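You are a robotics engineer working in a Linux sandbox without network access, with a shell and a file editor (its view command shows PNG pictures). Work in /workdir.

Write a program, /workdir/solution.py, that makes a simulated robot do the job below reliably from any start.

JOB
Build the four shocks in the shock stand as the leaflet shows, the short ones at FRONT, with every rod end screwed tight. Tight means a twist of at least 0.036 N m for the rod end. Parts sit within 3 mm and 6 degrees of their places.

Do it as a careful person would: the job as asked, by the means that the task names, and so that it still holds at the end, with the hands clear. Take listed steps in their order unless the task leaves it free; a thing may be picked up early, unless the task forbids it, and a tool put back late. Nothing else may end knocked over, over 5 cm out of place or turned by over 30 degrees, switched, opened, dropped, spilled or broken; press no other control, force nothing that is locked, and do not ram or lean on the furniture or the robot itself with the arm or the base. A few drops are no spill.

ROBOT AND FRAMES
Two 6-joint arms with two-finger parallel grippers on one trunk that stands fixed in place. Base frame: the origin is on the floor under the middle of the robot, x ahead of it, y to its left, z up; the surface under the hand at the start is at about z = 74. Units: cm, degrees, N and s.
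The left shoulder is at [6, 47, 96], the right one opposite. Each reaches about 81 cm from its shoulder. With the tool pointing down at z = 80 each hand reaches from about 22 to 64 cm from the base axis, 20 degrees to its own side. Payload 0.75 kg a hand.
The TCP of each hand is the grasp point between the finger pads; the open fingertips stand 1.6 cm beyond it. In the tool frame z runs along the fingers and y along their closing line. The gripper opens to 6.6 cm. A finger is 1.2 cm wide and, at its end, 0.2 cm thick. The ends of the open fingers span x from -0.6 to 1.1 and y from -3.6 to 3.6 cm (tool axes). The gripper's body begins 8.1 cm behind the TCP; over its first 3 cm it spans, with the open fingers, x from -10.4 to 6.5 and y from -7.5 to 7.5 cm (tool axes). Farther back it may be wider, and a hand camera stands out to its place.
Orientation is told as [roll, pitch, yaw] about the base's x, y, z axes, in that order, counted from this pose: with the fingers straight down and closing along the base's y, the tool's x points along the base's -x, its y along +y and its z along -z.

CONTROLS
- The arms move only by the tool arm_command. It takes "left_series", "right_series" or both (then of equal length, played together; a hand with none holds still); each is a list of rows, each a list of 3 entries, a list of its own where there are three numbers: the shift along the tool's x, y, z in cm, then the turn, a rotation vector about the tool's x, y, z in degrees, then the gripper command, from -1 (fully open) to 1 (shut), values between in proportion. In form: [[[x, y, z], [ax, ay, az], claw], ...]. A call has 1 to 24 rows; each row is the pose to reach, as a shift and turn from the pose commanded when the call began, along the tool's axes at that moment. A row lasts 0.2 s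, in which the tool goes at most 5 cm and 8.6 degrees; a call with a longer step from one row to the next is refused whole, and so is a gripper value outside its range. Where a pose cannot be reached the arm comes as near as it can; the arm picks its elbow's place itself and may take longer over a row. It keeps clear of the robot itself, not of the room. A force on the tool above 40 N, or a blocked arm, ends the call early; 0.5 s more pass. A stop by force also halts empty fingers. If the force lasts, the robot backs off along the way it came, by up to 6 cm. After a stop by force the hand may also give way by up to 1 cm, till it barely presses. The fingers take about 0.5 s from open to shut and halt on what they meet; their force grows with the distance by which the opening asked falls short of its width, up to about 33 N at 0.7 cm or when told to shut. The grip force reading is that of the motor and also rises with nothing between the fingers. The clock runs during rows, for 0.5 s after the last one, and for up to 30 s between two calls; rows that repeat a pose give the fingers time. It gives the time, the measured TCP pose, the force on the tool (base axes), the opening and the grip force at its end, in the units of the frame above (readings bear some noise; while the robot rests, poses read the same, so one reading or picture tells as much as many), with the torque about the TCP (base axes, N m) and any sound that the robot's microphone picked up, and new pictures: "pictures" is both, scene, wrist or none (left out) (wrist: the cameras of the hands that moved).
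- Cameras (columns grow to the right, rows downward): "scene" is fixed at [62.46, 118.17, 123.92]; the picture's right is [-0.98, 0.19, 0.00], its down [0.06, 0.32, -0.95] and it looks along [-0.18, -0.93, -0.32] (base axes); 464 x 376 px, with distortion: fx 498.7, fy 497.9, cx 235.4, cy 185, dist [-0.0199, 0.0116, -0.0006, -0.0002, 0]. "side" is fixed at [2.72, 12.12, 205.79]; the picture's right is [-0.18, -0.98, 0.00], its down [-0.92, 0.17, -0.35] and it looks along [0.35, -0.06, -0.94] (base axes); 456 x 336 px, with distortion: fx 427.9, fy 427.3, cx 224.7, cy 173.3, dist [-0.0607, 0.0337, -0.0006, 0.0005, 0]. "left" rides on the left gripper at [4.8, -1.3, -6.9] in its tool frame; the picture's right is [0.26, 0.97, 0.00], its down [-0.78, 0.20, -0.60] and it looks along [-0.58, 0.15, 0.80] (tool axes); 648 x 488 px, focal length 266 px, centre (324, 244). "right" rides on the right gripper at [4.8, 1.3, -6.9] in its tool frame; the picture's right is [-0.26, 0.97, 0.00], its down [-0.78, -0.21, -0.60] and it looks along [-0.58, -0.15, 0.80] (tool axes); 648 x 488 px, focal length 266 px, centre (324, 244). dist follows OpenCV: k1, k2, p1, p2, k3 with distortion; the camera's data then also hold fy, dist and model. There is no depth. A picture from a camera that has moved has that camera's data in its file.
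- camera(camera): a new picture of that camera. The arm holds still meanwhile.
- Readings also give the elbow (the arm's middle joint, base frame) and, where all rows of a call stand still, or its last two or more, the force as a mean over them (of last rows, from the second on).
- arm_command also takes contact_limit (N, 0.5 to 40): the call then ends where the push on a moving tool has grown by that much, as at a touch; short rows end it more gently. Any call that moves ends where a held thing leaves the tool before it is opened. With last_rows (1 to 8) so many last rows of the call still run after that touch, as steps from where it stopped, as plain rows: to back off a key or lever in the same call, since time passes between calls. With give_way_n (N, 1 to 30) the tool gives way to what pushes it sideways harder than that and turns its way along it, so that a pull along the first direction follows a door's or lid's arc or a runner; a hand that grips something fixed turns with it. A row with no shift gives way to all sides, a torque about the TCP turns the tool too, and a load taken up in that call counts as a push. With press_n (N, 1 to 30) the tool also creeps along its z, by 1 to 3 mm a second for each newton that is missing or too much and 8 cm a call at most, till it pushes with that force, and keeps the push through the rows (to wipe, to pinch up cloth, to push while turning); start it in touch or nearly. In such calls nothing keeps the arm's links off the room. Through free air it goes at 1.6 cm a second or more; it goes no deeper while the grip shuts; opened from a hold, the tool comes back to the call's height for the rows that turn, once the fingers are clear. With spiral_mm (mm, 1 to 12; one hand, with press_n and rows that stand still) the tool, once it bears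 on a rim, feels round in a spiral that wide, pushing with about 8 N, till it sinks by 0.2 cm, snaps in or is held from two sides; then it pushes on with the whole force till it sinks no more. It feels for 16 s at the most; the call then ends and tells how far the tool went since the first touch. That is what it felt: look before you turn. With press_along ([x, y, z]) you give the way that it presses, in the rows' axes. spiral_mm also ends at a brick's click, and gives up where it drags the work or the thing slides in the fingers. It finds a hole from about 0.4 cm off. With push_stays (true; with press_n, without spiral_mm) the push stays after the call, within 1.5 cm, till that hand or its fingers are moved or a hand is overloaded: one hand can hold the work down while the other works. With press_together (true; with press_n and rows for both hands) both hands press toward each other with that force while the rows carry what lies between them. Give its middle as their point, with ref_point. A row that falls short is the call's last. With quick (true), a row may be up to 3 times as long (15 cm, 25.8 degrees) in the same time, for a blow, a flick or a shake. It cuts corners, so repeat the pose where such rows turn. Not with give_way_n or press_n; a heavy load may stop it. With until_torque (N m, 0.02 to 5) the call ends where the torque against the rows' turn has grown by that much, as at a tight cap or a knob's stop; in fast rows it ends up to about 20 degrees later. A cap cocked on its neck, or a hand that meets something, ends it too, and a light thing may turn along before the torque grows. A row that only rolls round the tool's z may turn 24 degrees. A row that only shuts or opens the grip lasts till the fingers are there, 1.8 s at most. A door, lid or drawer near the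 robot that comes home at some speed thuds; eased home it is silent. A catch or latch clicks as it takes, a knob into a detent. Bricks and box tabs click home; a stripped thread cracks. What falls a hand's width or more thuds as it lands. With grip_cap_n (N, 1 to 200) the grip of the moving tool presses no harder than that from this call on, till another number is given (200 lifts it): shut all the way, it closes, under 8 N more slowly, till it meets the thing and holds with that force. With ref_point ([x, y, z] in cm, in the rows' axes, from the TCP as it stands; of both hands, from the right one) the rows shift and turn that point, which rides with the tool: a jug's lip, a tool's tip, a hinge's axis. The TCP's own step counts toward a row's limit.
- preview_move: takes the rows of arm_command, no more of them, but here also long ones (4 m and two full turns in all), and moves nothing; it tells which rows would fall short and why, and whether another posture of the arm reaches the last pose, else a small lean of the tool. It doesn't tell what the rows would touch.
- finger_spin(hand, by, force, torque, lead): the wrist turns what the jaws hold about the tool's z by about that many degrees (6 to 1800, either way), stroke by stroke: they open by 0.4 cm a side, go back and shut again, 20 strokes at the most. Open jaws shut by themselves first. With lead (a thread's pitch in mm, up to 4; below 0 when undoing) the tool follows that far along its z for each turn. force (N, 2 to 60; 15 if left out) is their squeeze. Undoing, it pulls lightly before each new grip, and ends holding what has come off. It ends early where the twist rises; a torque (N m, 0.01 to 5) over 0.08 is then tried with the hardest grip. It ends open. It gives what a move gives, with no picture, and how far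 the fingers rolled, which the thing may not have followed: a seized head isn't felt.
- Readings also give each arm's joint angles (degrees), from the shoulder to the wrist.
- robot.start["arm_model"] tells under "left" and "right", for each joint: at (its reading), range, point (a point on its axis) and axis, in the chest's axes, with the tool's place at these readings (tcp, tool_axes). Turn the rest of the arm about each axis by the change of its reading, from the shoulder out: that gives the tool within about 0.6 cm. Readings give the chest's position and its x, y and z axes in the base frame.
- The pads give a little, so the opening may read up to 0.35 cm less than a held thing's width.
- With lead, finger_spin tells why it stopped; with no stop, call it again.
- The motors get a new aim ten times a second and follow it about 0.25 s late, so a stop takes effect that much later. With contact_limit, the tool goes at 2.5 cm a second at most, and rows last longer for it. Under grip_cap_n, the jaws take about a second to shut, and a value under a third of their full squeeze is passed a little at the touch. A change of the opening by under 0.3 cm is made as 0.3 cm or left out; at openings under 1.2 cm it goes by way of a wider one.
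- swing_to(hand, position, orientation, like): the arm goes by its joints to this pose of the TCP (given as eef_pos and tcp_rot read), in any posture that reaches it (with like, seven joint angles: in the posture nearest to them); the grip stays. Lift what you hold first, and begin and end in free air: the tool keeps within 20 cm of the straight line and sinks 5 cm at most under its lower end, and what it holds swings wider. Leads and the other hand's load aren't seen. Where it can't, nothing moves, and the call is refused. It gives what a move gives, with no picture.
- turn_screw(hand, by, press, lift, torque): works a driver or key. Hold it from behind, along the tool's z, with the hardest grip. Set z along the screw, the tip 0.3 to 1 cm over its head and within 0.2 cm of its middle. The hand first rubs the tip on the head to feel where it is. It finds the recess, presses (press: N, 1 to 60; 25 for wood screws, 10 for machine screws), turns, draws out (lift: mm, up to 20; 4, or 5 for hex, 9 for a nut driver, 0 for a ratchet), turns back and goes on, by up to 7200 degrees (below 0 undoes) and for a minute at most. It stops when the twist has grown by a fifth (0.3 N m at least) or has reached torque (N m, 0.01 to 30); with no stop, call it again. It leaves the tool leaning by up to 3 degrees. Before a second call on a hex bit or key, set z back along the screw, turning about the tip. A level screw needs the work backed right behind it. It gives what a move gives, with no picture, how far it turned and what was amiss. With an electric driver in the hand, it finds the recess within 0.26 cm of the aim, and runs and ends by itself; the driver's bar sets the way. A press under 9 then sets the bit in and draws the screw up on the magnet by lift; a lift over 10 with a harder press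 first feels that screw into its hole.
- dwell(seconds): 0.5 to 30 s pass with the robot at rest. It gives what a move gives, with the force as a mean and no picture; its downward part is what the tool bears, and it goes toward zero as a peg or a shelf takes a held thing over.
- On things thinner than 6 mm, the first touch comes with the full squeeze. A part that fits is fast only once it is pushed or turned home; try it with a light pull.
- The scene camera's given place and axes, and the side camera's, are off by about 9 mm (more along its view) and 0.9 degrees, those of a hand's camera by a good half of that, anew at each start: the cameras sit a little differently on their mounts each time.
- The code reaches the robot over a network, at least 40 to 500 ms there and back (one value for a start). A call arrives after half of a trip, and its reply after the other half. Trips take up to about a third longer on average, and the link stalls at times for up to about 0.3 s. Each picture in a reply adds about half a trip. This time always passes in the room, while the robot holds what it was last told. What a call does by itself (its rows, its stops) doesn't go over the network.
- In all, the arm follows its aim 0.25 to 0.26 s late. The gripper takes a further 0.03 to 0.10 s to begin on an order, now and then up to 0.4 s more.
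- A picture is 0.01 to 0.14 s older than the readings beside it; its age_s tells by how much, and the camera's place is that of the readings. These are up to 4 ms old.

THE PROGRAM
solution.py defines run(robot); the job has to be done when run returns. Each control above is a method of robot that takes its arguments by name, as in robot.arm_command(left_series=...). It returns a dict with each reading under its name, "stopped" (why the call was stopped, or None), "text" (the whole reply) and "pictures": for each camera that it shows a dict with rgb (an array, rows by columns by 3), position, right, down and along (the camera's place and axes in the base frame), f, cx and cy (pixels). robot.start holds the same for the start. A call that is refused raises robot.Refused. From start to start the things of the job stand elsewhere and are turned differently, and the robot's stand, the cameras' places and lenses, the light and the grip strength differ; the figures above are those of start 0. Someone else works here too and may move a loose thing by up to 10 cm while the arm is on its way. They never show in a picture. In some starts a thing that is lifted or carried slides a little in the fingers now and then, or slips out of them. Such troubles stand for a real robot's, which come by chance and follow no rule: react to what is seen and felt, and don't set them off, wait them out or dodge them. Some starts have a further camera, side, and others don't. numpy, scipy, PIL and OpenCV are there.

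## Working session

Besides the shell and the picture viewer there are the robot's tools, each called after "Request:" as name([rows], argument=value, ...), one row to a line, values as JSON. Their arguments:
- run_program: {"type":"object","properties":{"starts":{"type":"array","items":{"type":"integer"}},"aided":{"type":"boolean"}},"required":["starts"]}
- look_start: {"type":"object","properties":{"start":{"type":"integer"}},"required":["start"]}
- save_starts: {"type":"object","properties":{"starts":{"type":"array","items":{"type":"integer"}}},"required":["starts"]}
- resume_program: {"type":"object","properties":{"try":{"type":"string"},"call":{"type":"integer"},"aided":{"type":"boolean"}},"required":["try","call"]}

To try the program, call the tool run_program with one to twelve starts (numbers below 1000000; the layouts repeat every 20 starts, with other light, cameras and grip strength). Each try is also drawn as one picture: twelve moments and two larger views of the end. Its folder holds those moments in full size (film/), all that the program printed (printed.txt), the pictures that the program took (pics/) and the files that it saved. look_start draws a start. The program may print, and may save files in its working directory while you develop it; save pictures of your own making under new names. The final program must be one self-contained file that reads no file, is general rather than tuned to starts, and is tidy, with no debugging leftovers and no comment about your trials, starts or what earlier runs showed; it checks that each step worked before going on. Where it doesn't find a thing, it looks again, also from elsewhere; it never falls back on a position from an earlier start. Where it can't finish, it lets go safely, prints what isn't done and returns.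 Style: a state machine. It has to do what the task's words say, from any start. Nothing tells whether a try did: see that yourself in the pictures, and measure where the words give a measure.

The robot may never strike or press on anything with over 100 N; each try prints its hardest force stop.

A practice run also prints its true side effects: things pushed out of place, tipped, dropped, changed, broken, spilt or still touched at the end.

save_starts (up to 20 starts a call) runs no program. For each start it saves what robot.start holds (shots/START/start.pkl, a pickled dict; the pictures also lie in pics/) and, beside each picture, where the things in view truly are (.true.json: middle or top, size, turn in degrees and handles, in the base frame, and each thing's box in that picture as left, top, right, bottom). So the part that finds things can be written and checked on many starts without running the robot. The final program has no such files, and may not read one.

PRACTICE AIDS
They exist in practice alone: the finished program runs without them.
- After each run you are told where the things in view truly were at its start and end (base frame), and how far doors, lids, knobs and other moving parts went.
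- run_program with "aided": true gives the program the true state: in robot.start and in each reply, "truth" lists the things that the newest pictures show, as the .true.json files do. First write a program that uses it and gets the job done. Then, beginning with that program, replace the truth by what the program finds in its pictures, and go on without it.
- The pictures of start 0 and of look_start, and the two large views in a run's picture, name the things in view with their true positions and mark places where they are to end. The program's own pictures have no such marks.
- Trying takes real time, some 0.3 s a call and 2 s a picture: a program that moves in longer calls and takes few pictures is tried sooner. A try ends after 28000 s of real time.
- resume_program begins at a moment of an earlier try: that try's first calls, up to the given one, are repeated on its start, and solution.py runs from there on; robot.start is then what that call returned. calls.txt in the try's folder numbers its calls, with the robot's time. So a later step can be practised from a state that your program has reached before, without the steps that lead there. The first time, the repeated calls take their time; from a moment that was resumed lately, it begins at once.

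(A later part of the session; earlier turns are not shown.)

```bash
cd /workdir; cat src/50_world.py; cat src/60_plan.py | head -170
```

```text
# ---------------------------------------------------------------------------------------------------------------------
# What is where
# ---------------------------------------------------------------------------------------------------------------------

FLOOR = Solids([box(*BOARD), box((-90, -120, 70), (90, 120, TABLE_Z)), box((-90, -90, 70), (90, WALL_Y, 150))])
# The robot's own trunk, in the base frame.
TRUNK = Solids([np.array([[x, y, z] for x, z in ((-30, 70), (24, 70), (14, 97), (-30, 97)) for y in (-60, 60)], float)])
LEAFLET_WIDTH, LEAFLET_HEIGHT, LEAFLET_SLANT = 44.0, 23.0, 11.0


def tent(foot, low, high):
    """The standing leaflet, whose foot runs along the y axis of a pose."""
    section = ((0, 0), (LEAFLET_SLANT, LEAFLET_HEIGHT), (2.4 * LEAFLET_SLANT, 0))
    return Solids([foot.out_of([[x, y, z] for x, z in section for y in (low, high)])])


class World:
    """The loose parts, the mounted ones and the leaflet, kept up to date from the pictures."""

    def __init__(self):
        self.loose, self.mounted, self.views = [], [], []
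        self.leaflet = tent(Pose([13, 0, TABLE_Z], np.eye(3)), -40, 40)

    def parts(self, *but):
        return sum((part.solids() for part in self.loose + self.mounted if part not in but), Solids())

    def cover(self, *but):
        return STAND + self.parts(*but)

    def views_of(self, part, most=7):
        """The newest picture that has the part in it, and the nearest of the others."""
        middle = part.middle()
        views = [view for view in self.views if view.depth(middle) < 45 and view.shows(middle[None])[0]]
        return views[-1:] + sorted(views[:-1], key=lambda view: norm(view.camera.p - middle))[:most - 1]

    def take_in_survey(self, views):
        self.views, self.loose = views, []
        self._find_leaflet()
        for hole in RACK_HOLES:
            self.search_rack(hole)
        for view in views:
            self.search(view)
        for part in list(self.loose):
            votes = np.array([part.agreement(view, self.cover(part)) for view in self.views_of(part)] + [(0.5, 0.4)])
            if np.average(votes[:, 1], weights=votes[:, 0]) < 0.45:
                self.loose.remove(part)

    def take_in(self, view):
        """Follow or drop the loose parts that a new picture should show, and add those that are new."""
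        self.views.append(view)
        del self.views[24:-16]
        for part in [part for part in self.loose if part.in_picture(view) and view.depth(part.middle()) < 32]:
            cover = self.cover(part)
            seen, share = part.agreement(view, cover)
            if seen > 0.5 and share < 0.6:
                moved = Part(part.kind, part.pose, part.spread)
                moved.fit([view], cover)
                share = moved.agreement(view, cover)[1]
                if share > 0.6:
                    part.pose = moved.pose
                elif share < (0.35 if part.kind.paint else 0.2) and seen > 0.6:
                    self.loose.remove(part)
        self.search(view)
        for hole in RACK_HOLES:
            if self.cover().gap((hole + 4 * UP)[None]) > 0 and view.shows((hole + 4 * UP)[None])[0]:
                self.search_rack(hole, [view])

    def examine(self, part, view):
        """Fit a part to a close picture and to the older ones that agree. Returns whether it is there."""
        cover = self.cover(part)
        views = [view] + [old for old in self.views_of(part, 4) if old is not view and part.agreement(old, cover)[1] > 0.6]
        spins = range(0, 180, 30) if part.kind is ROD_END else [0]
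        trials = [Part(part.kind, Pose(part.pose.p, part.pose.R @ rot_z(spin)), part.spread) for spin in spins]
        for trial in trials:
            trial.fit(views, cover)
        part.pose = max(trials, key=lambda trial: trial.borne_out([view] * 2 + views, cover)).pose
        seen, share = part.agreement(view, cover)
        return seen > 0.15 and share > (0.5 if part.kind.paint else 0.3)

    def rise_of(self, stack, views, lift):
        """How far the parts of a shock stand above their seats, given that it is either not at all or by the lift."""
        cover, trials = self.cover(*stack), []
        for part, rise in product([part for part in stack if part.kind in (COLLAR, CUP)], (0.0, lift)):
            trial = Part(part.kind, part.pose.shifted(rise * UP), ON_SEAT)
            trial.fit(views, cover + stack[0].kind.solids.placed(stack[0].pose), reaches=(3, 2))
            trials.append((trial.borne_out(views, cover + stack[0].solids()), trial.pose.p[2] - part.pose.p[2]))
        self.trials = trials
        return max(trials)[1]

    def seen_on(self, seat, yaw, views):
        """The part that best explains the pictures, at any height on a seat."""
        cover = self.cover()
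        trials = [Part(seat.kind, seat.at(z, yaw), ON_SEAT) for z in np.arange(seat.seated, seat.entry + 0.3, 0.5)]
        for trial in trials:
            trial.fit(views, cover)
            trial.support = trial.borne_out(views, cover) - 0.03 * (trial.pose.p[2] - seat.seated)
        return max(trials, key=lambda trial: trial.support)

    def search(self, view):
        """Try every patch of paint that is not well explained as a part; of rivals the better supported one stays."""
        verdicts = [(part, *part.agreement(view, self.cover(part))) for part in self.loose if part.kind not in DAMPERS]
        unsure = [part for part, seen, share in verdicts if seen > 0.3 and share < 0.75]
        known = view.fingers | view.mask_of(self.cover(*unsure), 0.15)
        for kind in KINDS[2:]:
            for hull in blobs(view, kind.paint, known):
                rivals = [part for part in unsure if part.kind.paint == kind.paint and part in self.loose
                          and overlap(part.silhouette(view), hull) > 0.3]
                cover = self.cover(*rivals)
                found = [part for part in guesses(kind, view, hull) if self._bears_out(part, view, cover)]
                if found:
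                    best = max(found, key=lambda part: part.support)
                    if all(self.weigh(part, cover) < best.support for part in rivals):
                        same = next((part for part in rivals if part.kind is kind), best)
                        same.pose, same.spread, same.support = best.pose, best.spread, best.support
                        self.loose = [part for part in self.loose if part not in rivals] + [same]

    def _bears_out(self, part, view, cover):
        if self.leaflet.hide(part.middle()[None], view.camera.p, -0.3).any():
            return False
        part.fit([view], cover)
        seen, share = part.agreement(view, cover)
        if seen < 0.45 or share < 0.5 or cover.gap(part.middle()[None]) < 0 or self.weigh(part, cover) < 0.35:
            return False
        return part.agreement(view, cover)[1] > 0.6 and (part.spread is RESTING or part.tilt() > 15)

    def weigh(self, part, cover, views=None):
        """Fit a part to its pictures; its support is about the number of those that bear it out."""
        views = views or self.views_of(part)
        part.fit(views, cover)
        votes = [seen * max(0.0, share - 0.4) / 0.6 for seen, share in (part.agreement(view, cover) for view in views)]
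        part.support = sum(votes) * (1.0 if part.tilt() < 5 else 0.85)
        return part.support

    def search_rack(self, hole, views=None):
        found = [Part(kind, Pose(hole, rot_z(90)), IN_HOLE) for kind in DAMPERS]
        best = max(found, key=lambda part: self.weigh(part, self.cover(), views) * (1.5 if part.kind.paint else 1.0))
        if best.support > (0.25 if views else 0.5):
            self.loose.append(best)

    def _find_leaflet(self):
        """Its foot is the line on the table behind which every picture is brighter."""
        xs, ys = np.arange(10.5, 32, 0.25), np.arange(-45.0, 45.0)
        grid = np.stack(np.meshgrid(xs, ys, [TABLE_Z]), -1)[:, :, 0]
        votes, count = np.zeros(grid.shape[:2]), np.zeros(grid.shape[:2])
        for view in self.views:
            seen = (view.shows(grid.reshape(-1, 3)) & (view.depth(grid).ravel() < 50)).reshape(count.shape)
            level = np.log(view.sample(view.project(grid))[..., 0] + 10)
            both = seen[:, 2:] & seen[:, :-2]
            votes[:, 1:-1] += both * np.clip((level[:, 2:] - level[:, :-2] - 0.08) / 0.12, 0, 1)
            count[:, 1:-1] += both
        step = np.pad(votes / np.maximum(count, 1.5), ((0, 0), (1, 1)))
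        lines = [(x, yaw) for x in xs for yaw in np.arange(-30, 30.1, 1.0)]
        columns = np.array([(x - xs[0] - ys * np.tan(np.radians(yaw))) / 0.25 + 1.5 for x, yaw in lines])
        along = step[np.arange(len(ys)), np.clip(columns, 0, len(xs) + 1).astype(int)]
        runs = cv2.blur(along ** 2, (int(LEAFLET_WIDTH) - 3, 1), borderType=cv2.BORDER_CONSTANT)
        best, middle = np.unravel_index(runs.argmax(), runs.shape)
        foot = ys[(along[best] > 0.5) & (np.abs(ys - ys[middle]) < LEAFLET_WIDTH / 2 + 2)]
        if len(foot) > 10:
            x, yaw = lines[best]
            low, high = min(foot[0] - 1, foot[-1] - LEAFLET_WIDTH), max(foot[-1] + 1, foot[0] + LEAFLET_WIDTH)
            self.leaflet = tent(Pose([x - 0.15, 0, TABLE_Z], rot_z(yaw)), low, high)


# ---------------------------------------------------------------------------------------------------------------------
# Planning: grips, ways to a seat, paths, and where the other hand watches from
# ---------------------------------------------------------------------------------------------------------------------

DAMPER_FOOT, COLLAR_FOOT, SPRING_FOOT = 76.0, 78.3, 79.1
LEAST_ROOM = 0.3
SWING_OPENING = 2.4
ANY_SPIN = range(0, 360, 15)
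NO_WAY = 100.0


class Seat:
    """Where a part is to stand upright. The heights are those of its foot: seated, the lowest and highest at which it
    may be let go, where the fit begins to guide it, and clear of everything. Yaws, if given, are the only ones."""

    def __init__(self, kind, xy, seated, lowest, highest, entry, clear, yaws=None, name=None):
        self.kind, self.xy, self.yaws, self.name = kind, np.array(xy), yaws, name
        self.seated, self.entry, self.clear = seated, entry, clear
        self.play = 0.15 if kind in SPRINGS + (COLLAR,) or name is None and kind not in DAMPERS else 0.06
        self.push = 0.5 if kind in DAMPERS + (ROD_END,) else 0.05
        self.levels = np.linspace(lowest, highest, int((highest - lowest) / 0.6) + 2) if highest > lowest else [lowest]

    def at(self, z, yaw=0.0):
        return Pose(np.r_[self.xy, z], rot_z(yaw))


def leaflet_steps():
    """The seats of the stand, step by step: dampers, collars, springs, cups, rod ends."""
    columns = []
    for n, y in enumerate(SOCKET_Y):
        damper, spring = (SHORT_DAMPER, SHORT_SPRING) if y > 0 else (LONG_DAMPER, LONG_SPRING)
        shoulder, tip = DAMPER_FOOT + damper.bulk[2][1], DAMPER_FOOT + damper.height
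        cup = SPRING_FOOT + spring.height - CUP.bulk[0][1]
        heights = ((damper, DAMPER_FOOT, DAMPER_FOOT, DAMPER_FOOT, BLOCK[1, 2], RING_Z + 1.3, (-90, 90)),
                   (COLLAR, COLLAR_FOOT, COLLAR_FOOT + 0.3, shoulder - 1.1, shoulder, tip + 1.2, None),
                   (spring, SPRING_FOOT, SPRING_FOOT + 0.3, shoulder - 1.1, shoulder, tip + 1.2, None),
                   (CUP, cup, cup + 0.5, cup + 0.5, tip, tip + 1.2, None),
                   (ROD_END, tip - 0.5, tip - 0.1, tip - 0.1, tip, tip + 1.2, None))
        columns.append([Seat(kind, (0.0, y), *rest, "the %s of shock %d" % (kind.name, n + 1)) for kind, *rest in heights])
    return [list(step) for step in zip(*columns)]


class Grip:
    """The tool's pose in a part's frame. The pads' lowest corner is at the height tip, and the part's axis passes
    through the middle of as much of the pads as lies within rise above that, but at most past behind their ends."""

    def __init__(self, lean, tip, rise, width, spins=ANY_SPIN, cost=0.0, past=1.1):
        R = tool_axes(0, lean)
        pad = PAD @ R.T
        section = pad[pad[:, 2] <= pad[:, 2].min() + rise, 0]
        middle = max((section.min() + section.max()) / 2, section.max() - past)
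        self.tool = Pose([-middle, 0, tip - pad[:, 2].min()], R)
        self.tip, self.width, self.spins = tip, width, spins
        self.cost = cost + abs(lean - 10) / 30 + 0.5 * (lean < 0)


@lru_cache(None)
def grips(kind):
    if kind in DAMPERS:
        holds = [(kind.height - 2.0, 1.1, 0.38), (kind.height - 1.3, 0.8, 0.38, ANY_SPIN, 1.5, 0.9)]
    elif kind in SPRINGS:
        holds = [(kind.height - 2.5, 1.2, 2.56), (kind.height - 1.8, 0.9, 2.56, ANY_SPIN, 0.8)]
    elif kind is ROD_END:
        holds = [(1.25, 0.75, 0.62, (0, 180)), (1.3, 0.6, 1.2, (90, 270), 3.0, 0.45)]
    else:
        holds = [(0.15, 0.35, 2.9) if kind is COLLAR else (0.2, 0.45, 2.7)]
    return sorted((Grip(lean, *hold) for hold in holds for lean in range(-60, 61, 5)), key=lambda grip: grip.cost)


def backed_off(pose):
    """From here a hand sees what it is about to take, or has just let go."""
    return pose.shifted(4.0 * UP - 3.5 * pose.R[:, 2])


def heading_of(pose):
    return bearing(pose.R[:, 1]) - 90.0


class Route:
    """One part's way to a seat: the hand, its grip, and its pose and opening for taking the part."""

    def __init__(self, part, seat, cost=NO_WAY, hand=None, grip=None, pose=None, opening=None):
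        self.cost, self.hand, self.part, self.seat = cost, hand, part, seat
        self.grip, self.pose, self.opening = grip, pose, opening
        self.misfits = 0.0


class Planner:
    """Plans for the world as it is when the planner is made."""

    def __init__(self, world, hands):
        self.world, self.hands = world, hands
        self.picks, self.places = {}, {}

    @lru_cache(32)
    def obstacles(self, *but):
        return self.world.cover(*but) + self.world.leaflet + TRUNK.placed(self.hands[0].calibration.base())

    @staticmethod
    def room(hand, pose, opening, obstacles, floor=0.25, loaded=False):
        """How near a gripper comes to the obstacles; it may come nearer to the floor by the given amount."""
        points = hand.gripper.points(opening)
        if loaded and hand.load:
            points = np.vstack([points, hand.held.out_of(hand.load.kind.solids.points)])
        points = pose.out_of(points)
        return min(obstacles.gap(points), hand.gripper.solids(opening).gap(pose.into(obstacles.points)),
                   FLOOR.gap(points) + floor)

    @staticmethod
    def strain(hand, *poses):
        """A cost of reaching the poses; it is higher where something has gone wrong before."""
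        slack = 8.0
        for pose in poses:
            slack = min(slack, hand.slack(pose))
            if slack < 0:
                return NO_WAY
        mishaps = sum(norm(d[:3]) < 9 and norm(d[3:]) < 20 for d in (poses[0].minus(pose) for pose in hand.mishaps))
        return (8 - slack) / 4 + abs(wrap(heading_of(poses[0]) - hand.azimuth(poses[0].p))) / 60 + 2 * mishaps ** 2

    def pick(self, hand, part, grip, heading=None):
        """The best pose and opening for a grip on a part, with their cost. A heading, if given, is preferred."""
        R = part.pose.R
        if grip.spins is ANY_SPIN:
            level = bearing((R.T @ UP)[:2]) if part.tilt() > 5 else -bearing(R[:, 0])
            R = R @ rot_z(level)
        options = []
        for spin in grip.spins:
            pose = Pose(part.pose.p, R @ rot_z(spin)) @ grip.tool
            if abs(pose.R[2, 1]) < 0.17 and pose.R[2, 2] < -0.45:
                off = 0.0 if heading is None else abs(wrap(heading_of(pose) - heading)) / 15
                options.append((self.strain(hand, pose, backed_off(pose)) + off + 3 * abs(pose.R[2, 1]), pose))
        best = NO_WAY, None, None
        for cost, pose in sorted(options, key=lambda option: option[0]):
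            for extra, spare in ((0.0, 1.6), (1.0, 1.0)):
                if cost + extra >= best[0]:
                    break
                opening, obstacles = round(grip.width + spare, 1), self.obstacles(part)
                room = self.room(hand, pose, opening, obstacles, floor=0.25)
                if room > LEAST_ROOM and self.room(hand, backed_off(pose), opening, obstacles) > 2 * LEAST_ROOM \
                        and hand.gripper.body.gap(pose.into(part.solids().points)) > 2 * LEAST_ROOM:
                    tight = max(0.0, 1.0 - self.room(hand, pose, opening, obstacles, floor=1.0))
                    best = min(best, (cost + extra + 3 * tight, pose, opening), key=lambda option: option[0])
        return best

    def place(self, hand, part, held, width, seat, yaws=None):
        """The best yaw and level at which to let a held part go, with their cost."""
        tool, opening, obstacles = held.inverse(), round(width + 1.0, 1), self.obstacles(part)
        ahead = hand.azimuth(np.r_[seat.xy, 0]) - heading_of(tool)
        options = [(self.strain(hand, seat.at(seat.clear, yaw) @ tool, seat.at(seat.levels[0], yaw) @ tool), yaw)
                   for yaw in yaws or ahead + np.array(ANY_SPIN)]
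        best = NO_WAY, None, None
        for cost, yaw in sorted(options):
            for level in seat.levels:
                fall = cost + 0.4 * (level - seat.levels[0])
                if fall >= best[0]:
                    break
                pose = seat.at(level, yaw) @ tool
                if self.room(hand, pose, opening, obstacles) > LEAST_ROOM:
                    tight = max(0.0, 0.9 - self.room(hand, pose, opening, obstacles, floor=1.0))
                    best = min(best, (fall + 3 * tight, yaw, level), key=lambda option: option[0])
        return best

    def _place_cost(self, hand, part, grip, seat):
        held = grip.tool.inverse()
        if not seat.yaws:
            return self.place(hand, part, held, grip.width, seat)[0]
        # How a damper's eye is turned shows only after it is lifted, so the hand needs leeway to turn it.
        ahead = hand.azimuth(np.r_[seat.xy, 0])
```

```bash
cd /workdir; cat src/60_plan.py | tail -n +171
```

```text
        costs = [self.place(hand, part, held, grip.width, seat, [ahead + off])[0] for off in (0, -25, 25)]
        return costs[0] + min(4.0, max(costs) - costs[0])

    def route(self, part, seat, hands=None):
        """The cheapest way to take a part and put it on a seat with one grip."""
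        best = Route(part, seat)
        for grip, hand in product(grips(part.kind), hands or self.hands):
            if grip.cost >= best.cost:
                break
            if (hand, grip, seat) not in self.places:
                self.places[hand, grip, seat] = self._place_cost(hand, part, grip, seat)
            cost = grip.cost + self.places[hand, grip, seat]
            if cost < best.cost:
                twist = wrap(bearing(part.pose.R[:, 0]) - 90, 180)
                heading = round(hand.azimuth(np.r_[seat.xy, 0]) + twist, -1) if seat.yaws and part.tilt() < 15 else None
                if (hand, grip, part, heading) not in self.picks:
                    self.picks[hand, grip, part, heading] = self.pick(hand, part, grip, heading)
                more, pose, opening = self.picks[hand, grip, part, heading]
                if cost + more < best.cost:
                    best = Route(part, seat, cost + more, hand, grip, pose, opening)
        return best

    def rests(self, part):
        """Free places where a part can be stood for a while: the rack for a damper, else the board."""
        kind, others = part.kind, self.world.cover(part)
        if kind in DAMPERS:
            top = RACK[1, 2]
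            return [Seat(kind, hole[:2], hole[2], hole[2], hole[2], top, top + 1.5) for hole in RACK_HOLES
                    if others.gap((hole + 4 * UP)[None]) > 0.5]
        z = BOARD[1, 2]
        return [Seat(kind, (x, y), z, z + 0.03, z + 0.03, z + 0.3, z + 2.5) for x in (-8.2, -13.0, 7.0, 0.0)
                for y in np.arange(-24.0, 25.0, 4.0) if others.gap(np.array([[x, y, z + 0.5]])) > 3.2]

    def supposing(self, part, seat):
        """A planner for when the part stands on the seat, and the part as it is there."""
        world, moved = copy(self.world), Part(part.kind, seat.at(seat.seated, heading_of(part.pose)))
        world.loose, world.mounted = [other for other in world.loose if other is not part], world.mounted + [moved]
        return Planner(world, self.hands), moved

    def relay(self, part, seat):
        """The first leg of the cheapest way to a seat by way of a rest, or None."""
        ways = []
        for rest in sorted(self.rests(part), key=lambda rest: norm(rest.xy - seat.xy) + norm(rest.xy - part.pose.p[:2])):
            first = self.route(part, rest)
            if first.hand:
                planner, moved = self.supposing(part, rest)
                second = planner.route(moved, seat)
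                ways += [(first.cost + second.cost, first)] if second.hand else []
            if len(ways) == 4:
                break
        return min(ways, key=lambda way: way[0])[1] if ways else None

    def _pairs(self, seats):
        """The routes that together fill the seats best, the easiest first. Some may lack a hand."""
        parts = [part for part in self.world.loose if part.kind in [seat.kind for seat in seats]]
        routes = {(part, seat): self.route(part, seat) for part in parts for seat in seats if part.kind is seat.kind}
        costs = np.array([[min(routes[part, seat].cost, 20 + norm(part.pose.p[:2] - seat.xy) / 10) + part.doubt()
                           if (part, seat) in routes else NO_WAY for seat in seats] for part in parts])
        pairs = sorted(zip(*linear_sum_assignment(costs.reshape(-1, len(seats)))), key=lambda pair: costs[pair])
        return [routes[parts[i], seats[j]] for i, j in pairs if costs[i, j] < NO_WAY]

    def _in_good_order(self, seats):
        """A standing damper may bar the way to the next socket. Returns how few seats need stay empty, and the first
        route toward that."""
        best = len(seats), None
        for route in self._pairs(seats) if seats else []:
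            if route.hand and best[0]:
                rest = [seat for seat in seats if seat is not route.seat]
                empty = self.supposing(route.part, route.seat)[0]._in_good_order(rest)[0]
                best = (empty, route) if empty < best[0] else best
        return best

    def next_route(self, seats):
        """What to do next toward filling the seats, or None."""
        route = self._in_good_order(seats)[1] if seats[0].kind in DAMPERS else None
        for pair in [] if route else self._pairs(seats):
            route = route or (pair if pair.hand else self.relay(pair.part, pair.seat))
        return route

    def path(self, hand, goal, other, opening=0.0):
        """Joint angles that take a hand to a pose over all that stands in the way, or None."""
        start, obstacles = hand.pose(), self.obstacles(hand.load) + other
        opening = round(max(opening, hand.opening, (1 - hand.claw) * FULL_OPENING / 2), 1)
        ends = [(end, self.room(hand, end, opening, obstacles, 0.0, True)) for end in (start, goal)]

        def surplus(q):
            pose = hand.calibration.tool(q)
            need = min([2.0] + [room - 0.15 + 0.3 * norm(pose.minus(end) * [1, 1, 0, 0.15, 0.15, 0.15]) for end, room in ends])
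            return self.room(hand, pose, opening, obstacles, 0.0, True) - need

        best, most = None, -0.8
        for back, height in product((0, 6), (0, 83, 86, 89, 92, 95, 99, 104, 110)):
            if 0 < height < min(start.p[2], goal.p[2]):
                continue
            rise, fall = (self._way_up(hand, end, back * (not hand.load), height) for end in (start, goal))
            if any(q is None for q in rise + fall):
                continue
            path = rise[1:] + rise[1:][-1:] + hand.joint_path(rise[-1], fall[-1]) + (fall[::-1] if len(fall) > 1 else [])
            least = min(surplus(q) for a, b in zip([hand.q] + path, path) for q in ((a + b) / 2, b))
            if least >= 0:
                return path
            if least > most:
                best, most = path, least
        return best

    def _way_up(self, hand, pose, back, height):
        """Joint angles from a pose back along the fingers, then up to a height."""
        poses = [pose]
        if back and pose.p[2] < 95:
            poses += pose.line_to(pose.shifted(-back * pose.R[:, 2]), 2.2)
        if poses[-1].p[2] < height - 0.5:
            poses += poses[-1].line_to(self.raised(hand, poses[-1], height), 2.2)
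        return [hand.calibration.joints(pose) for pose in poses]

    @staticmethod
    def raised(hand, pose, height):
        """The pose lifted to a height, and drawn in toward the shoulder as far as reach demands."""
        inward = -rot_z(hand.azimuth(pose.p))[:, 0]
        lifted = [pose.shifted((height - pose.p[2]) * UP + k * inward) for k in range(12)]
        return next((up for up in lifted if hand.slack(up) > -3), pose)

    def watch(self, hand, worker, low):
        """A hand's path to where it sees the foot of the worker's load from the side, and stays clear of the worker
        down to the pose low. The path is empty if the present pose is nearly as good, and None if there is none."""
        pose, part = worker.pose(), worker.load
        points = (pose @ worker.held).out_of(part.kind.points[part.kind.points[:, 2] < 1.4])
        target, body = points.mean(0), worker.gripper.solids(round(worker.opening + 1.0, 1))
        busy, obstacles = body.placed(pose) + body.placed(low), self.obstacles(part)
        own_ray, wanted = target - worker.calibration.camera(worker.q).p, 18 if part.kind in DAMPERS else 33
        options = [(-0.8, hand.pose())]
        for distance, off, rise in product((16, 19, 22, 26, 31, 36), (0, -15, 15, -30, 30, -50, 50), (-8, 0, 12)):
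            R = tool_axes(hand.azimuth(target) + off, 75 - wanted - rise)
            options.append((abs(off) / 60, hand.looking(target, R, distance, 135)))
        ranked = []
        for cost, option in options:
            camera = option @ hand.calibration.lens()
            ray, (x, y, z) = target - camera.p, camera.into(target)
            if z > 10 and abs(x / z) < 0.6 and -0.7 < y / z < -0.25 and hand.slack(option) > -1:
                hidden = (body.placed(pose) + obstacles).hide(points, camera.p, 0.1).any(0).mean()
                ranked.append((cost + norm(ray) / 6 + abs(between(ray, -UP) - 90 + wanted) / 10 + 4 * hidden
                               + max(0.0, abs(between(ray, own_ray) - 90) - 25) / 8, option))
        for _, option in sorted(ranked, key=lambda option: option[0]):
            if self.room(hand, option, FULL_OPENING, obstacles, 0.0) > 1.5 \
                    and self.room(hand, option, FULL_OPENING, busy, 50.0) > 3.0:
                path = [] if option is options[0][1] else self.path(hand, option, worker.solids(), FULL_OPENING)
                if path is not None:
                    return path
        return None

    def strokes(self, part, seat):
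        """The hand, grip and range of headings (from, to) with which to screw a rod end down, or None."""
        best, cheapest, obstacles = None, NO_WAY, self.obstacles(part)
        for hand, lean in product(self.hands, range(0, 56, 5)):
            grip, ahead = Grip(lean, 0.45, 0.55, 1.0), hand.azimuth(part.pose.p)

            def free(off):
                pose = seat.at(seat.seated, ahead + off) @ grip.tool
                return hand.slack(pose.shifted(2 * UP)) > 0 and self.room(hand, pose, SWING_OPENING, obstacles) > 0.35

            ends = [next((off - way * 5 for off in range(0, way * 101, way * 5) if not free(off)), way * 100)
                    for way in (1, -1)]
            span = ends[0] - ends[1]
            stroke = span // 60 * 60
            cost = lean / 20 + 270 / max(stroke, 1)
            if stroke > 0 and cost < cheapest:
                middle = ahead + (ends[0] + ends[1]) / 2
                best, cheapest = (hand, grip, middle + stroke / 2, middle - stroke / 2), cost
        return best
```

```bash
cd /workdir; cat src/70_job.py
```

```text
# ---------------------------------------------------------------------------------------------------------------------
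# The job
# ---------------------------------------------------------------------------------------------------------------------

# Where to look for the stand, in the base frame, with y toward the hand's own side.
STAND_SEARCH = [(45, 10), (45, -10), (45, 30), (32, 10), (58, 15)]
# Looks over the bench: x, y toward the hand's own side, lean, heading off the arm's plane, roll.
SURVEY = [(-2, 0, 10, 0, 0), (-10, 6, 0, 0, 50), (2, 2, 35, -25, 0), (-12, 8, 15, 0, -60), (-2, 8, 30, 30, 20),
          (-12, 20, 10, 0, 110), (-16, 24, 0, 0, 0), (-12, 36, 5, 0, 40), (2, 24, 10, 0, 0), (6, 34, 15, 0, -30)]
SEARCH_GRID = [(x, y) for x in (-24, -8, 8) for y in (-46, -28, -9, 9, 28, 46)]
# Offsets in x, y and yaw for one try after another at getting a part in.
SEEK = [(0, 0, 0), (0, 0, 0), (0.08, 0, 8), (-0.08, 0, -8), (0, 0.08, -14), (0, -0.08, 14), (0.1, 0.08, -4),
        (-0.1, -0.08, 4), (-0.1, 0.08, 20), (0.1, -0.08, -20)]
SEAT_TORQUE = 0.12
MOST_TURNS = 9
MOST_SETBACKS = 40


class Job:
    """The state machine: each state is a method that returns the next state, or None at the end."""

    def __init__(self, robot):
        self.robot = robot
        self.hands = [Hand(robot, "left"), Hand(robot, "right")]
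        self.world, self.steps = World(), leaflet_steps()
        self.filled, self.tight = {}, set()
        self.route = self.yaw = self.level = self.missed_at = None
        self.outlooks, self.searches, self.tries, self.setbacks = [], 0, 0, 0

    def run(self, state):
        while state:
            try:
                state = self.finish() if self.setbacks > MOST_SETBACKS else state()
            except (Trouble, self.robot.Refused) as trouble:
                self.setback(trouble)
                state = self.recover

    def setback(self, reason):
        print("Setback:", reason)
        self.setbacks += 1

    # Moving and looking

    def planner(self):
        return Planner(self.world, self.hands)

    def other(self, hand):
        return self.hands[hand is self.hands[0]]

    def travel(self, hand, goal, *later):
        """Take a hand to a pose. The other hand is parked if it is in the way there or at the later poses."""
        other, planner = self.other(hand), self.planner()
        hand.regain_aim()
        crowded = min(planner.room(hand, pose, FULL_OPENING, other.solids(), 50.0, True) for pose in (goal, *later)) < 2.5
        path = None if crowded and not other.load else planner.path(hand, goal, other.solids())
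        if path is None and not other.parked and not other.load:
            self.park(other)
            path = planner.path(hand, goal, other.solids())
        if path is None:
            raise Trouble("the %s hand has no free way" % hand.side)
        hand.follow_joints(path)

    def park(self, hand):
        if not hand.parked:
            hand.regain_aim()
            path = self.planner().path(hand, hand.calibration.tool(PARKED), self.other(hand).solids())
            if path is None:
                raise Trouble("the %s hand has no free way back" % hand.side)
            hand.follow_joints(path)
            hand.parked = True

    def look(self, hand):
        other = self.other(hand)
        picture = self.robot.camera(camera=hand.side)["pictures"][hand.side]
        view = View(hand, picture, other.gripper.solids(round(other.opening, 1)).placed(other.pose()))
        view.locate(sum((h.load.kind.solids.placed(h.pose() @ h.held) for h in self.hands if h.load), self.world.parts()))
        return view

    @staticmethod
    def outlook(hand, x, y, lean, heading=0.0, roll=0.0, distance=30.0, lowest=95.0, z=76.0):
        """A high pose from which a hand sees a place, leaning as little more than asked as reach allows; or None."""
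        target = np.array([x, y, z])
        for more in range(0, 50, 4):
            R = tool_axes(hand.azimuth(target) + heading, lean + more) @ rot_z(roll)
            short = lowest - hand.looking(target, R, distance).p[2]
            pose = hand.looking(target, R, distance + 1.3 * max(short, 0.0))
            if hand.slack(pose) > 0:
                return pose
        return None

    # States

    def find_stand(self):
        """Fix the bench frame; until then the hands only move high above the table."""
        self.world.loose = [Part(LONG_DAMPER, Pose(hole, np.eye(3))) for hole in RACK_HOLES]
        for hand, side in zip(self.hands[::-1], (-1, 1)):
            other = self.other(hand)
            other.regain_aim()
            other.follow_joints(other.joint_path(other.q, PARKED))
            other.parked = True
            for target in [None] + STAND_SEARCH:
                pose = target and self.outlook(hand, target[0], side * target[1], 15, 20 * side, distance=36, lowest=99)
                if pose:
                    hand.regain_aim()
                    hand.follow_joints(hand.joint_path(hand.q, hand.joints(pose)))
                if self._makes_out_stand(hand):
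                    other.calibration.guess_bench(*hand.calibration.stand())
                    return self.survey
        self.setback("the shock stand was not found")
        return None

    def _makes_out_stand(self, hand):
        picture = self.robot.camera(camera=hand.side)["pictures"][hand.side]
        rough = View(hand, picture).rough_stand()
        for flip in (0, 180) if rough else ():
            hand.calibration.guess_bench(rough[0], rough[1] + flip)
            if View(hand, picture).locate(self.world.parts()):
                return True
        hand.calibration.guess_bench(np.zeros(2), 0.0)
        return False

    def survey(self):
        """Each hand looks over its half of the bench, which also calibrates its arm."""
        views = []
        for hand in sorted(self.hands, key=lambda hand: hand.parked):
            self.park(self.other(hand))
            side = np.sign(hand.calibration.shoulder()[1])
            for x, y, lean, heading, roll in SURVEY:
                pose = self.outlook(hand, x, side * y, lean, side * heading, side * roll)
                if pose:
                    self.travel(hand, pose)
                    views.append(self.look(hand))
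        self.world.take_in_survey([view for view in views if view.located])
        return self.choose

    def choose(self):
        """The next part of the leaflet's first unfinished step."""
        if any(seat in self.filled and seat not in self.tight for seat in self.steps[-1]):
            return self.tighten
        for step in self.steps:
            seats = [seat for seat in step if seat not in self.filled]
            if seats:
                self.route, self.tries = self.planner().next_route(seats), 0
                return self.approach if self.route else self.search
        return self.finish

    def search(self):
        """Take another look, first where a part went missing, then all over the table."""
        if not self.outlooks:
            self.searches += 1
            if self.searches > 3:
                return self.finish
            near = [] if self.missed_at is None else [tuple(self.missed_at[:2])] * 2
            grid = sorted(SEARCH_GRID, key=lambda xy: norm(np.subtract(xy, near[0] if near else 0)))
            self.outlooks = [(xy, 70 * ((self.searches + k) % 3 - 1)) for k, xy in enumerate(near + grid)]
        xy, roll = self.outlooks.pop(0)
        hand = min(self.hands, key=lambda hand: norm(hand.calibration.shoulder()[:2] - xy))
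        pose = self.outlook(hand, *xy, 5, roll=roll, distance=25, lowest=92) or self.outlook(hand, *xy, 5)
        if pose:
            hand.want_opening(FULL_OPENING)
            self.travel(hand, pose)
            self.world.take_in(self.look(hand))
        return self.choose

    def approach(self):
        """Hover by the part and see exactly where it is now."""
        route = self.route
        hand, part, planned = route.hand, route.part, route.pose
        hand.want_opening(route.opening)
        self.travel(hand, backed_off(planned), planned)
        view = self.look(hand)
        self.world.take_in(view)
        if part not in self.world.loose or not self.world.examine(part, view):
            self.setback("a %s is not where it was" % part.kind.name)
            part.failures += 1
            self.missed_at = part.middle()
            return self.choose
        _, route.pose, route.opening = self.planner().pick(hand, part, route.grip, heading_of(planned))
        if route.pose is None:
            self.setback("a %s cannot be taken as planned" % part.kind.name)
            return self.choose
        change = route.pose.minus(planned)
        if norm(change[:3]) < 2.5 and norm(change[3:]) < 25:
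            return self.pick
        self.setbacks += 0.2
        return self.approach

    def pick(self):
        route = self.route
        hand, part = route.hand, route.part
        point, above = route.grip.tool.into(UP * route.grip.tip), route.pose.shifted(0.9 * UP)
        hand.want_opening(route.opening)
        hand.follow(hand.pose().line_to(route.pose.shifted(3.2 * UP), 1.5) + route.pose.shifted(3.2 * UP).line_to(above, 0.8))
        hand.settle(above, point, sideways=0.1, upright=0.3, tries=3)
        hand.settle(route.pose, point, sideways=0.15, upright=0.1, tries=3)
        hand.set_opening(0.0)
        held = hand.pose().inverse() @ part.pose
        held.p[1] -= held.out_of(UP * route.grip.tip)[1]
        if not self._grips(hand):
            self.setback("the fingers missed a %s" % part.kind.name)
            part.failures += 1
            hand.mishaps.append(route.pose)
            self._let_go(hand, route.opening, 4.0)
            return self.choose
        self.world.loose.remove(part)
        hand.load, hand.held = part, held
        self.outlooks, self.searches = [], 0
        hand.straight(hand.pose().shifted(3.0 * UP), 0.8)
        return self.carry

    def _grips(self, hand):
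        width = self.route.grip.width
        return 0.7 * width - 0.15 < hand.opening < width + 0.3

    def _let_go(self, hand, opening, rise):
        hand.load = None
        hand.set_opening(opening)
        hand.straight(self.planner().raised(hand, hand.pose(), hand.pose().p[2] + rise), 1.0)

    def carry(self):
        """Bring the part over its seat, and see with both cameras how it sits in the fingers."""
        route = self.route
        hand, seat, observer = route.hand, route.seat, self.other(route.hand)
        for look in range(4):
            planner, there = self.planner(), look + self.tries > 0
            choices = [seat.yaws] if seat.yaws and there else [[self.yaw], None] if there else [None]
            plans = [planner.place(hand, hand.load, hand.held, route.grip.width, seat, yaws) for yaws in choices]
            if plans[-1][0] >= NO_WAY:
                return self.put_aside
            _, self.yaw, self.level = next(plan for plan in plans if plan[0] < NO_WAY)
            hover, low = (seat.at(z, self.yaw) @ hand.held.inverse() for z in (seat.clear, self.level))
            change = hover.minus(hand.pose())
            if look and norm(change[:3]) < 1.2 and norm(change[3:]) < 7:
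                break
            if there and norm(change[3:]) < 60:
                hand.straight(hover, 1.0)
            else:
                self.travel(hand, hover, low)
            views, path = [self.look(hand)], planner.watch(observer, hand, low)
            if path:
                observer.want_opening(FULL_OPENING)
                observer.regain_aim()
                observer.follow_joints(path)
            if path is not None:
                views.append(self.look(observer))
            if not (self._grips(hand) and self._measure_load(hand, views)):
                return self.lose
        return self.insert

    def _measure_load(self, hand, views):
        tool, cover = hand.pose(), self.world.cover()
        part = Part(hand.load.kind, tool @ hand.held, IN_HAND)
        centred = part.kind is CUP and centre_on_bore(part, views, heading_of(tool))
        if not centred:
            part.fit(views, cover, heading_of(tool))
        if part.kind in DAMPERS and len(views) > 1:
            spins = np.arange(0, 180, 3)
            part.pose = Pose(part.pose.p, part.pose.R @ rot_z(bearing(part.pose.R.T @ tool.R[:, 1]) - 90))
            self.route.misfits = self.route.misfits * 0.7 + eye_misfits(part, views[1], spins)
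            part.pose = Pose(part.pose.p, part.pose.R @ rot_z(spins[self.route.misfits.argmin()]))
        hand.held = tool.inverse() @ part.pose
        return centred or part.borne_out(views, cover) > 0.3

    def insert(self):
        """Lower the part in short pushes for as long as the readings show it going in."""
        hand, seat = self.route.hand, self.route.seat
        dx, dy, spin = SEEK[self.tries]
        tool, foot = hand.held.inverse(), hand.held.p

        def at(z):
            return seat.at(z, self.yaw + spin * bool(seat.yaws)).shifted([dx, dy, 0]) @ tool

        def height():
            return hand.pose().out_of(foot)[2]

        above = at(seat.entry + 0.45)
        if norm(above.minus(hand.pose()) * [1, 1, 1, 0.3, 0.3, 0.3]) > 1.3:
            hand.straight(above, 0.8)
        hand.settle(above, foot, sideways=seat.play, upright=0.25)
        z, before = seat.entry, np.inf
        while z < before - 0.25 and (z > self.level + 0.2 or before == np.inf):
            hand.creep(at(max(z - 1.3, self.level - seat.push)), foot, rows=4)
            z, before = height(), z
        if z < self.level + 0.2 and (seat not in self.steps[-1] or self._has_caught(hand, seat)):
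            return self.release
        self.tries += 1
        hand.straight(at(seat.clear), 0.8)
        if self.tries < len(SEEK):
            return self.carry
        self.setback("a %s will not go in" % seat.kind.name)
        return self.put_aside

    def _has_caught(self, hand, seat):
        """Whether a rod end has taken hold of its rod: then a light pull lifts the whole shock a little."""
        pressed = hand.pose()
        hand.settle(pressed.shifted(0.65 * UP), hand.held.p, sideways=0.3, upright=0.15, tries=3)
        lift = hand.pose().p[2] - pressed.p[2]
        views = [self.look(looker) for looker in self.hands if not looker.parked]
        below = [self.filled[step[self.steps[-1].index(seat)]] for step in self.steps[:-1]]
        self.rise = self.world.rise_of(below, views, lift)
        if self.rise < lift / 2:
            return False
        hand.creep(pressed.shifted(-0.3 * UP), hand.held.p, rows=3)
        return True

    def release(self):
        hand, seat = self.route.hand, self.route.seat
        tip = hand.pose().out_of(PAD)[:, 2].min()
        self._let_go(hand, self.route.grip.width + 1.0, max(2.5, seat.clear - tip))
        return self.check

    def check(self):
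        """See whether the part sits where it should. Unless it plainly does, look again from other sides."""
        hand, seat, part = self.route.hand, self.route.seat, self.route.part
        views = [self.look(looker) for looker in self.hands if not looker.parked]
        highest = seat.seated + (0.75 if seat.kind is ROD_END else 0.3)
        for heading in (0, 35, -35, None):
            seen = self.world.seen_on(seat, self.yaw, views)
            if heading is None or seen.support > 0.45 and seen.pose.p[2] < highest:
                break
            pose = self.outlook(hand, *seat.xy, 30, heading, distance=20, lowest=92, z=seat.seated + seat.kind.height / 2)
            if pose:
                hand.want_opening(FULL_OPENING)
                self.travel(hand, pose)
                views.append(self.look(hand))
        self.best = seen
        if seen.support < 0.3:
            self.setback("a %s did not stay in its place" % seat.kind.name)
            self.missed_at = seen.middle()
        elif seat.name and seen.pose.p[2] < highest:
            part.pose = seat.at(seat.seated, self.yaw)
            self.world.mounted.append(part)
            self.filled[seat] = part
        else:
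            if seat.name:
                self.setback("a %s sits too high" % seat.kind.name)
            part.pose, part.spread, part.support = seen.pose, IN_HOLE if seat.kind in DAMPERS else RESTING, 2.0
            part.failures += 0.3
            self.world.loose.append(part)
        return self.choose

    def put_aside(self):
        """Stand the part somewhere free, to be taken again with another grip."""
        route, planner = self.route, self.planner()
        hand = route.hand
        route.part.failures += 1
        rests = [rest for rest in planner.rests(hand.load) if norm(rest.xy - route.seat.xy) > 0.1]
        for rest in sorted(rests, key=lambda rest: norm(rest.xy - hand.pose().p[:2])):
            if planner.place(hand, hand.load, hand.held, route.grip.width, rest)[1] is not None:
                route.seat, self.tries = rest, 0
                return self.carry
        raise Trouble("there is no place to put a %s down" % hand.load.kind.name)

    def lose(self):
        hand = self.route.hand
        self.setback("a %s slipped from the fingers" % hand.load.kind.name)
        self.missed_at = hand.pose().p
        hand.load = None
        hand.set_opening(FULL_OPENING / 2)
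        return self.choose

    def tighten(self):
        """Screw a rod end down in strokes about its axis, until it has twice stopped the hand."""
        seat = next(seat for seat in self.steps[-1] if seat in self.filled and seat not in self.tight)
        part = self.filled[seat]
        plan = self.planner().strokes(part, seat)
        if plan is None:
            raise Trouble("no hand can turn " + seat.name)
        hand, grip, first, last = plan
        point, turned, stops = grip.tool.into(UP * grip.tip), 0.0, 0

        def at(heading, dz=0.0):
            return seat.at(max(seat.seated, seat.levels[0] - turned / 360 * 0.07) + dz, heading) @ grip.tool

        def swing(start, end, dz=0.0, **options):
            headings = np.linspace(start, end, int(abs(end - start) / 7.6) + 2)[1:]
            return hand.follow([at(heading, dz) for heading in headings], **options)

        heading = first - (first - bearing(part.pose.R[:, 0])) % 60
        hand.want_opening(SWING_OPENING)
        self.travel(hand, at(heading, 3.5), at(first), at((first + last) / 2), at(last))
        hand.straight(at(heading), 0.8)
        while stops < 2 and turned < 360 * MOST_TURNS:
            if heading - last < 15:
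                hand.want_opening(SWING_OPENING)
                swing(heading, heading + first - last)
                heading += first - last
            if hand.claw < 1:
                hand.settle(at(heading), point, sideways=0.15, upright=0.2, tries=2)
                hand.want_opening(0.0)
            stopped = swing(heading, last, -0.3, until_torque=SEAT_TORQUE)
            advance = wrap(heading - heading_of(hand.pose()) - 150) + 150
            heading, turned = heading - advance, turned + advance
            stops = (stops + 1 if advance < 25 else 1) if stopped else 0
        part.pose = seat.at(seat.seated, heading)
        self.turned = turned
        self._let_go(hand, SWING_OPENING + 0.6, 3.5)
        if stops < 2:
            raise Trouble(seat.name + " does not get tight")
        self.tight.add(seat)
        return self.choose

    def recover(self):
        """After a stop or a refusal, go on with what a hand still holds, or else lift the hands clear."""
        for hand in self.hands:
            if hand.load:
                self.tries = 0
                return self.carry if self._grips(hand) else self.lose
        for hand in self.hands:
            if not hand.parked and hand.pose().p[2] < 92:
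                self._let_go(hand, min(hand.opening + 1.0, FULL_OPENING), 4.0)
        return self.choose if self.world.views else self.survey

    def finish(self):
        for hand in self.hands:
            try:
                self.park(hand)
            except (Trouble, self.robot.Refused) as trouble:
                print("The %s hand stays where it is: %s" % (hand.side, trouble))
        undone = [seat.name + " is not in place" for step in self.steps for seat in step if seat not in self.filled]
        undone += [seat.name + " is not tight" for seat in self.steps[-1] if seat in self.filled and seat not in self.tight]
        print("Not done: " + "; ".join(undone) if undone else "All four shocks are built and their rod ends are tight.")


def run(robot):
    job = Job(robot)
    job.run(job.find_stand)
```

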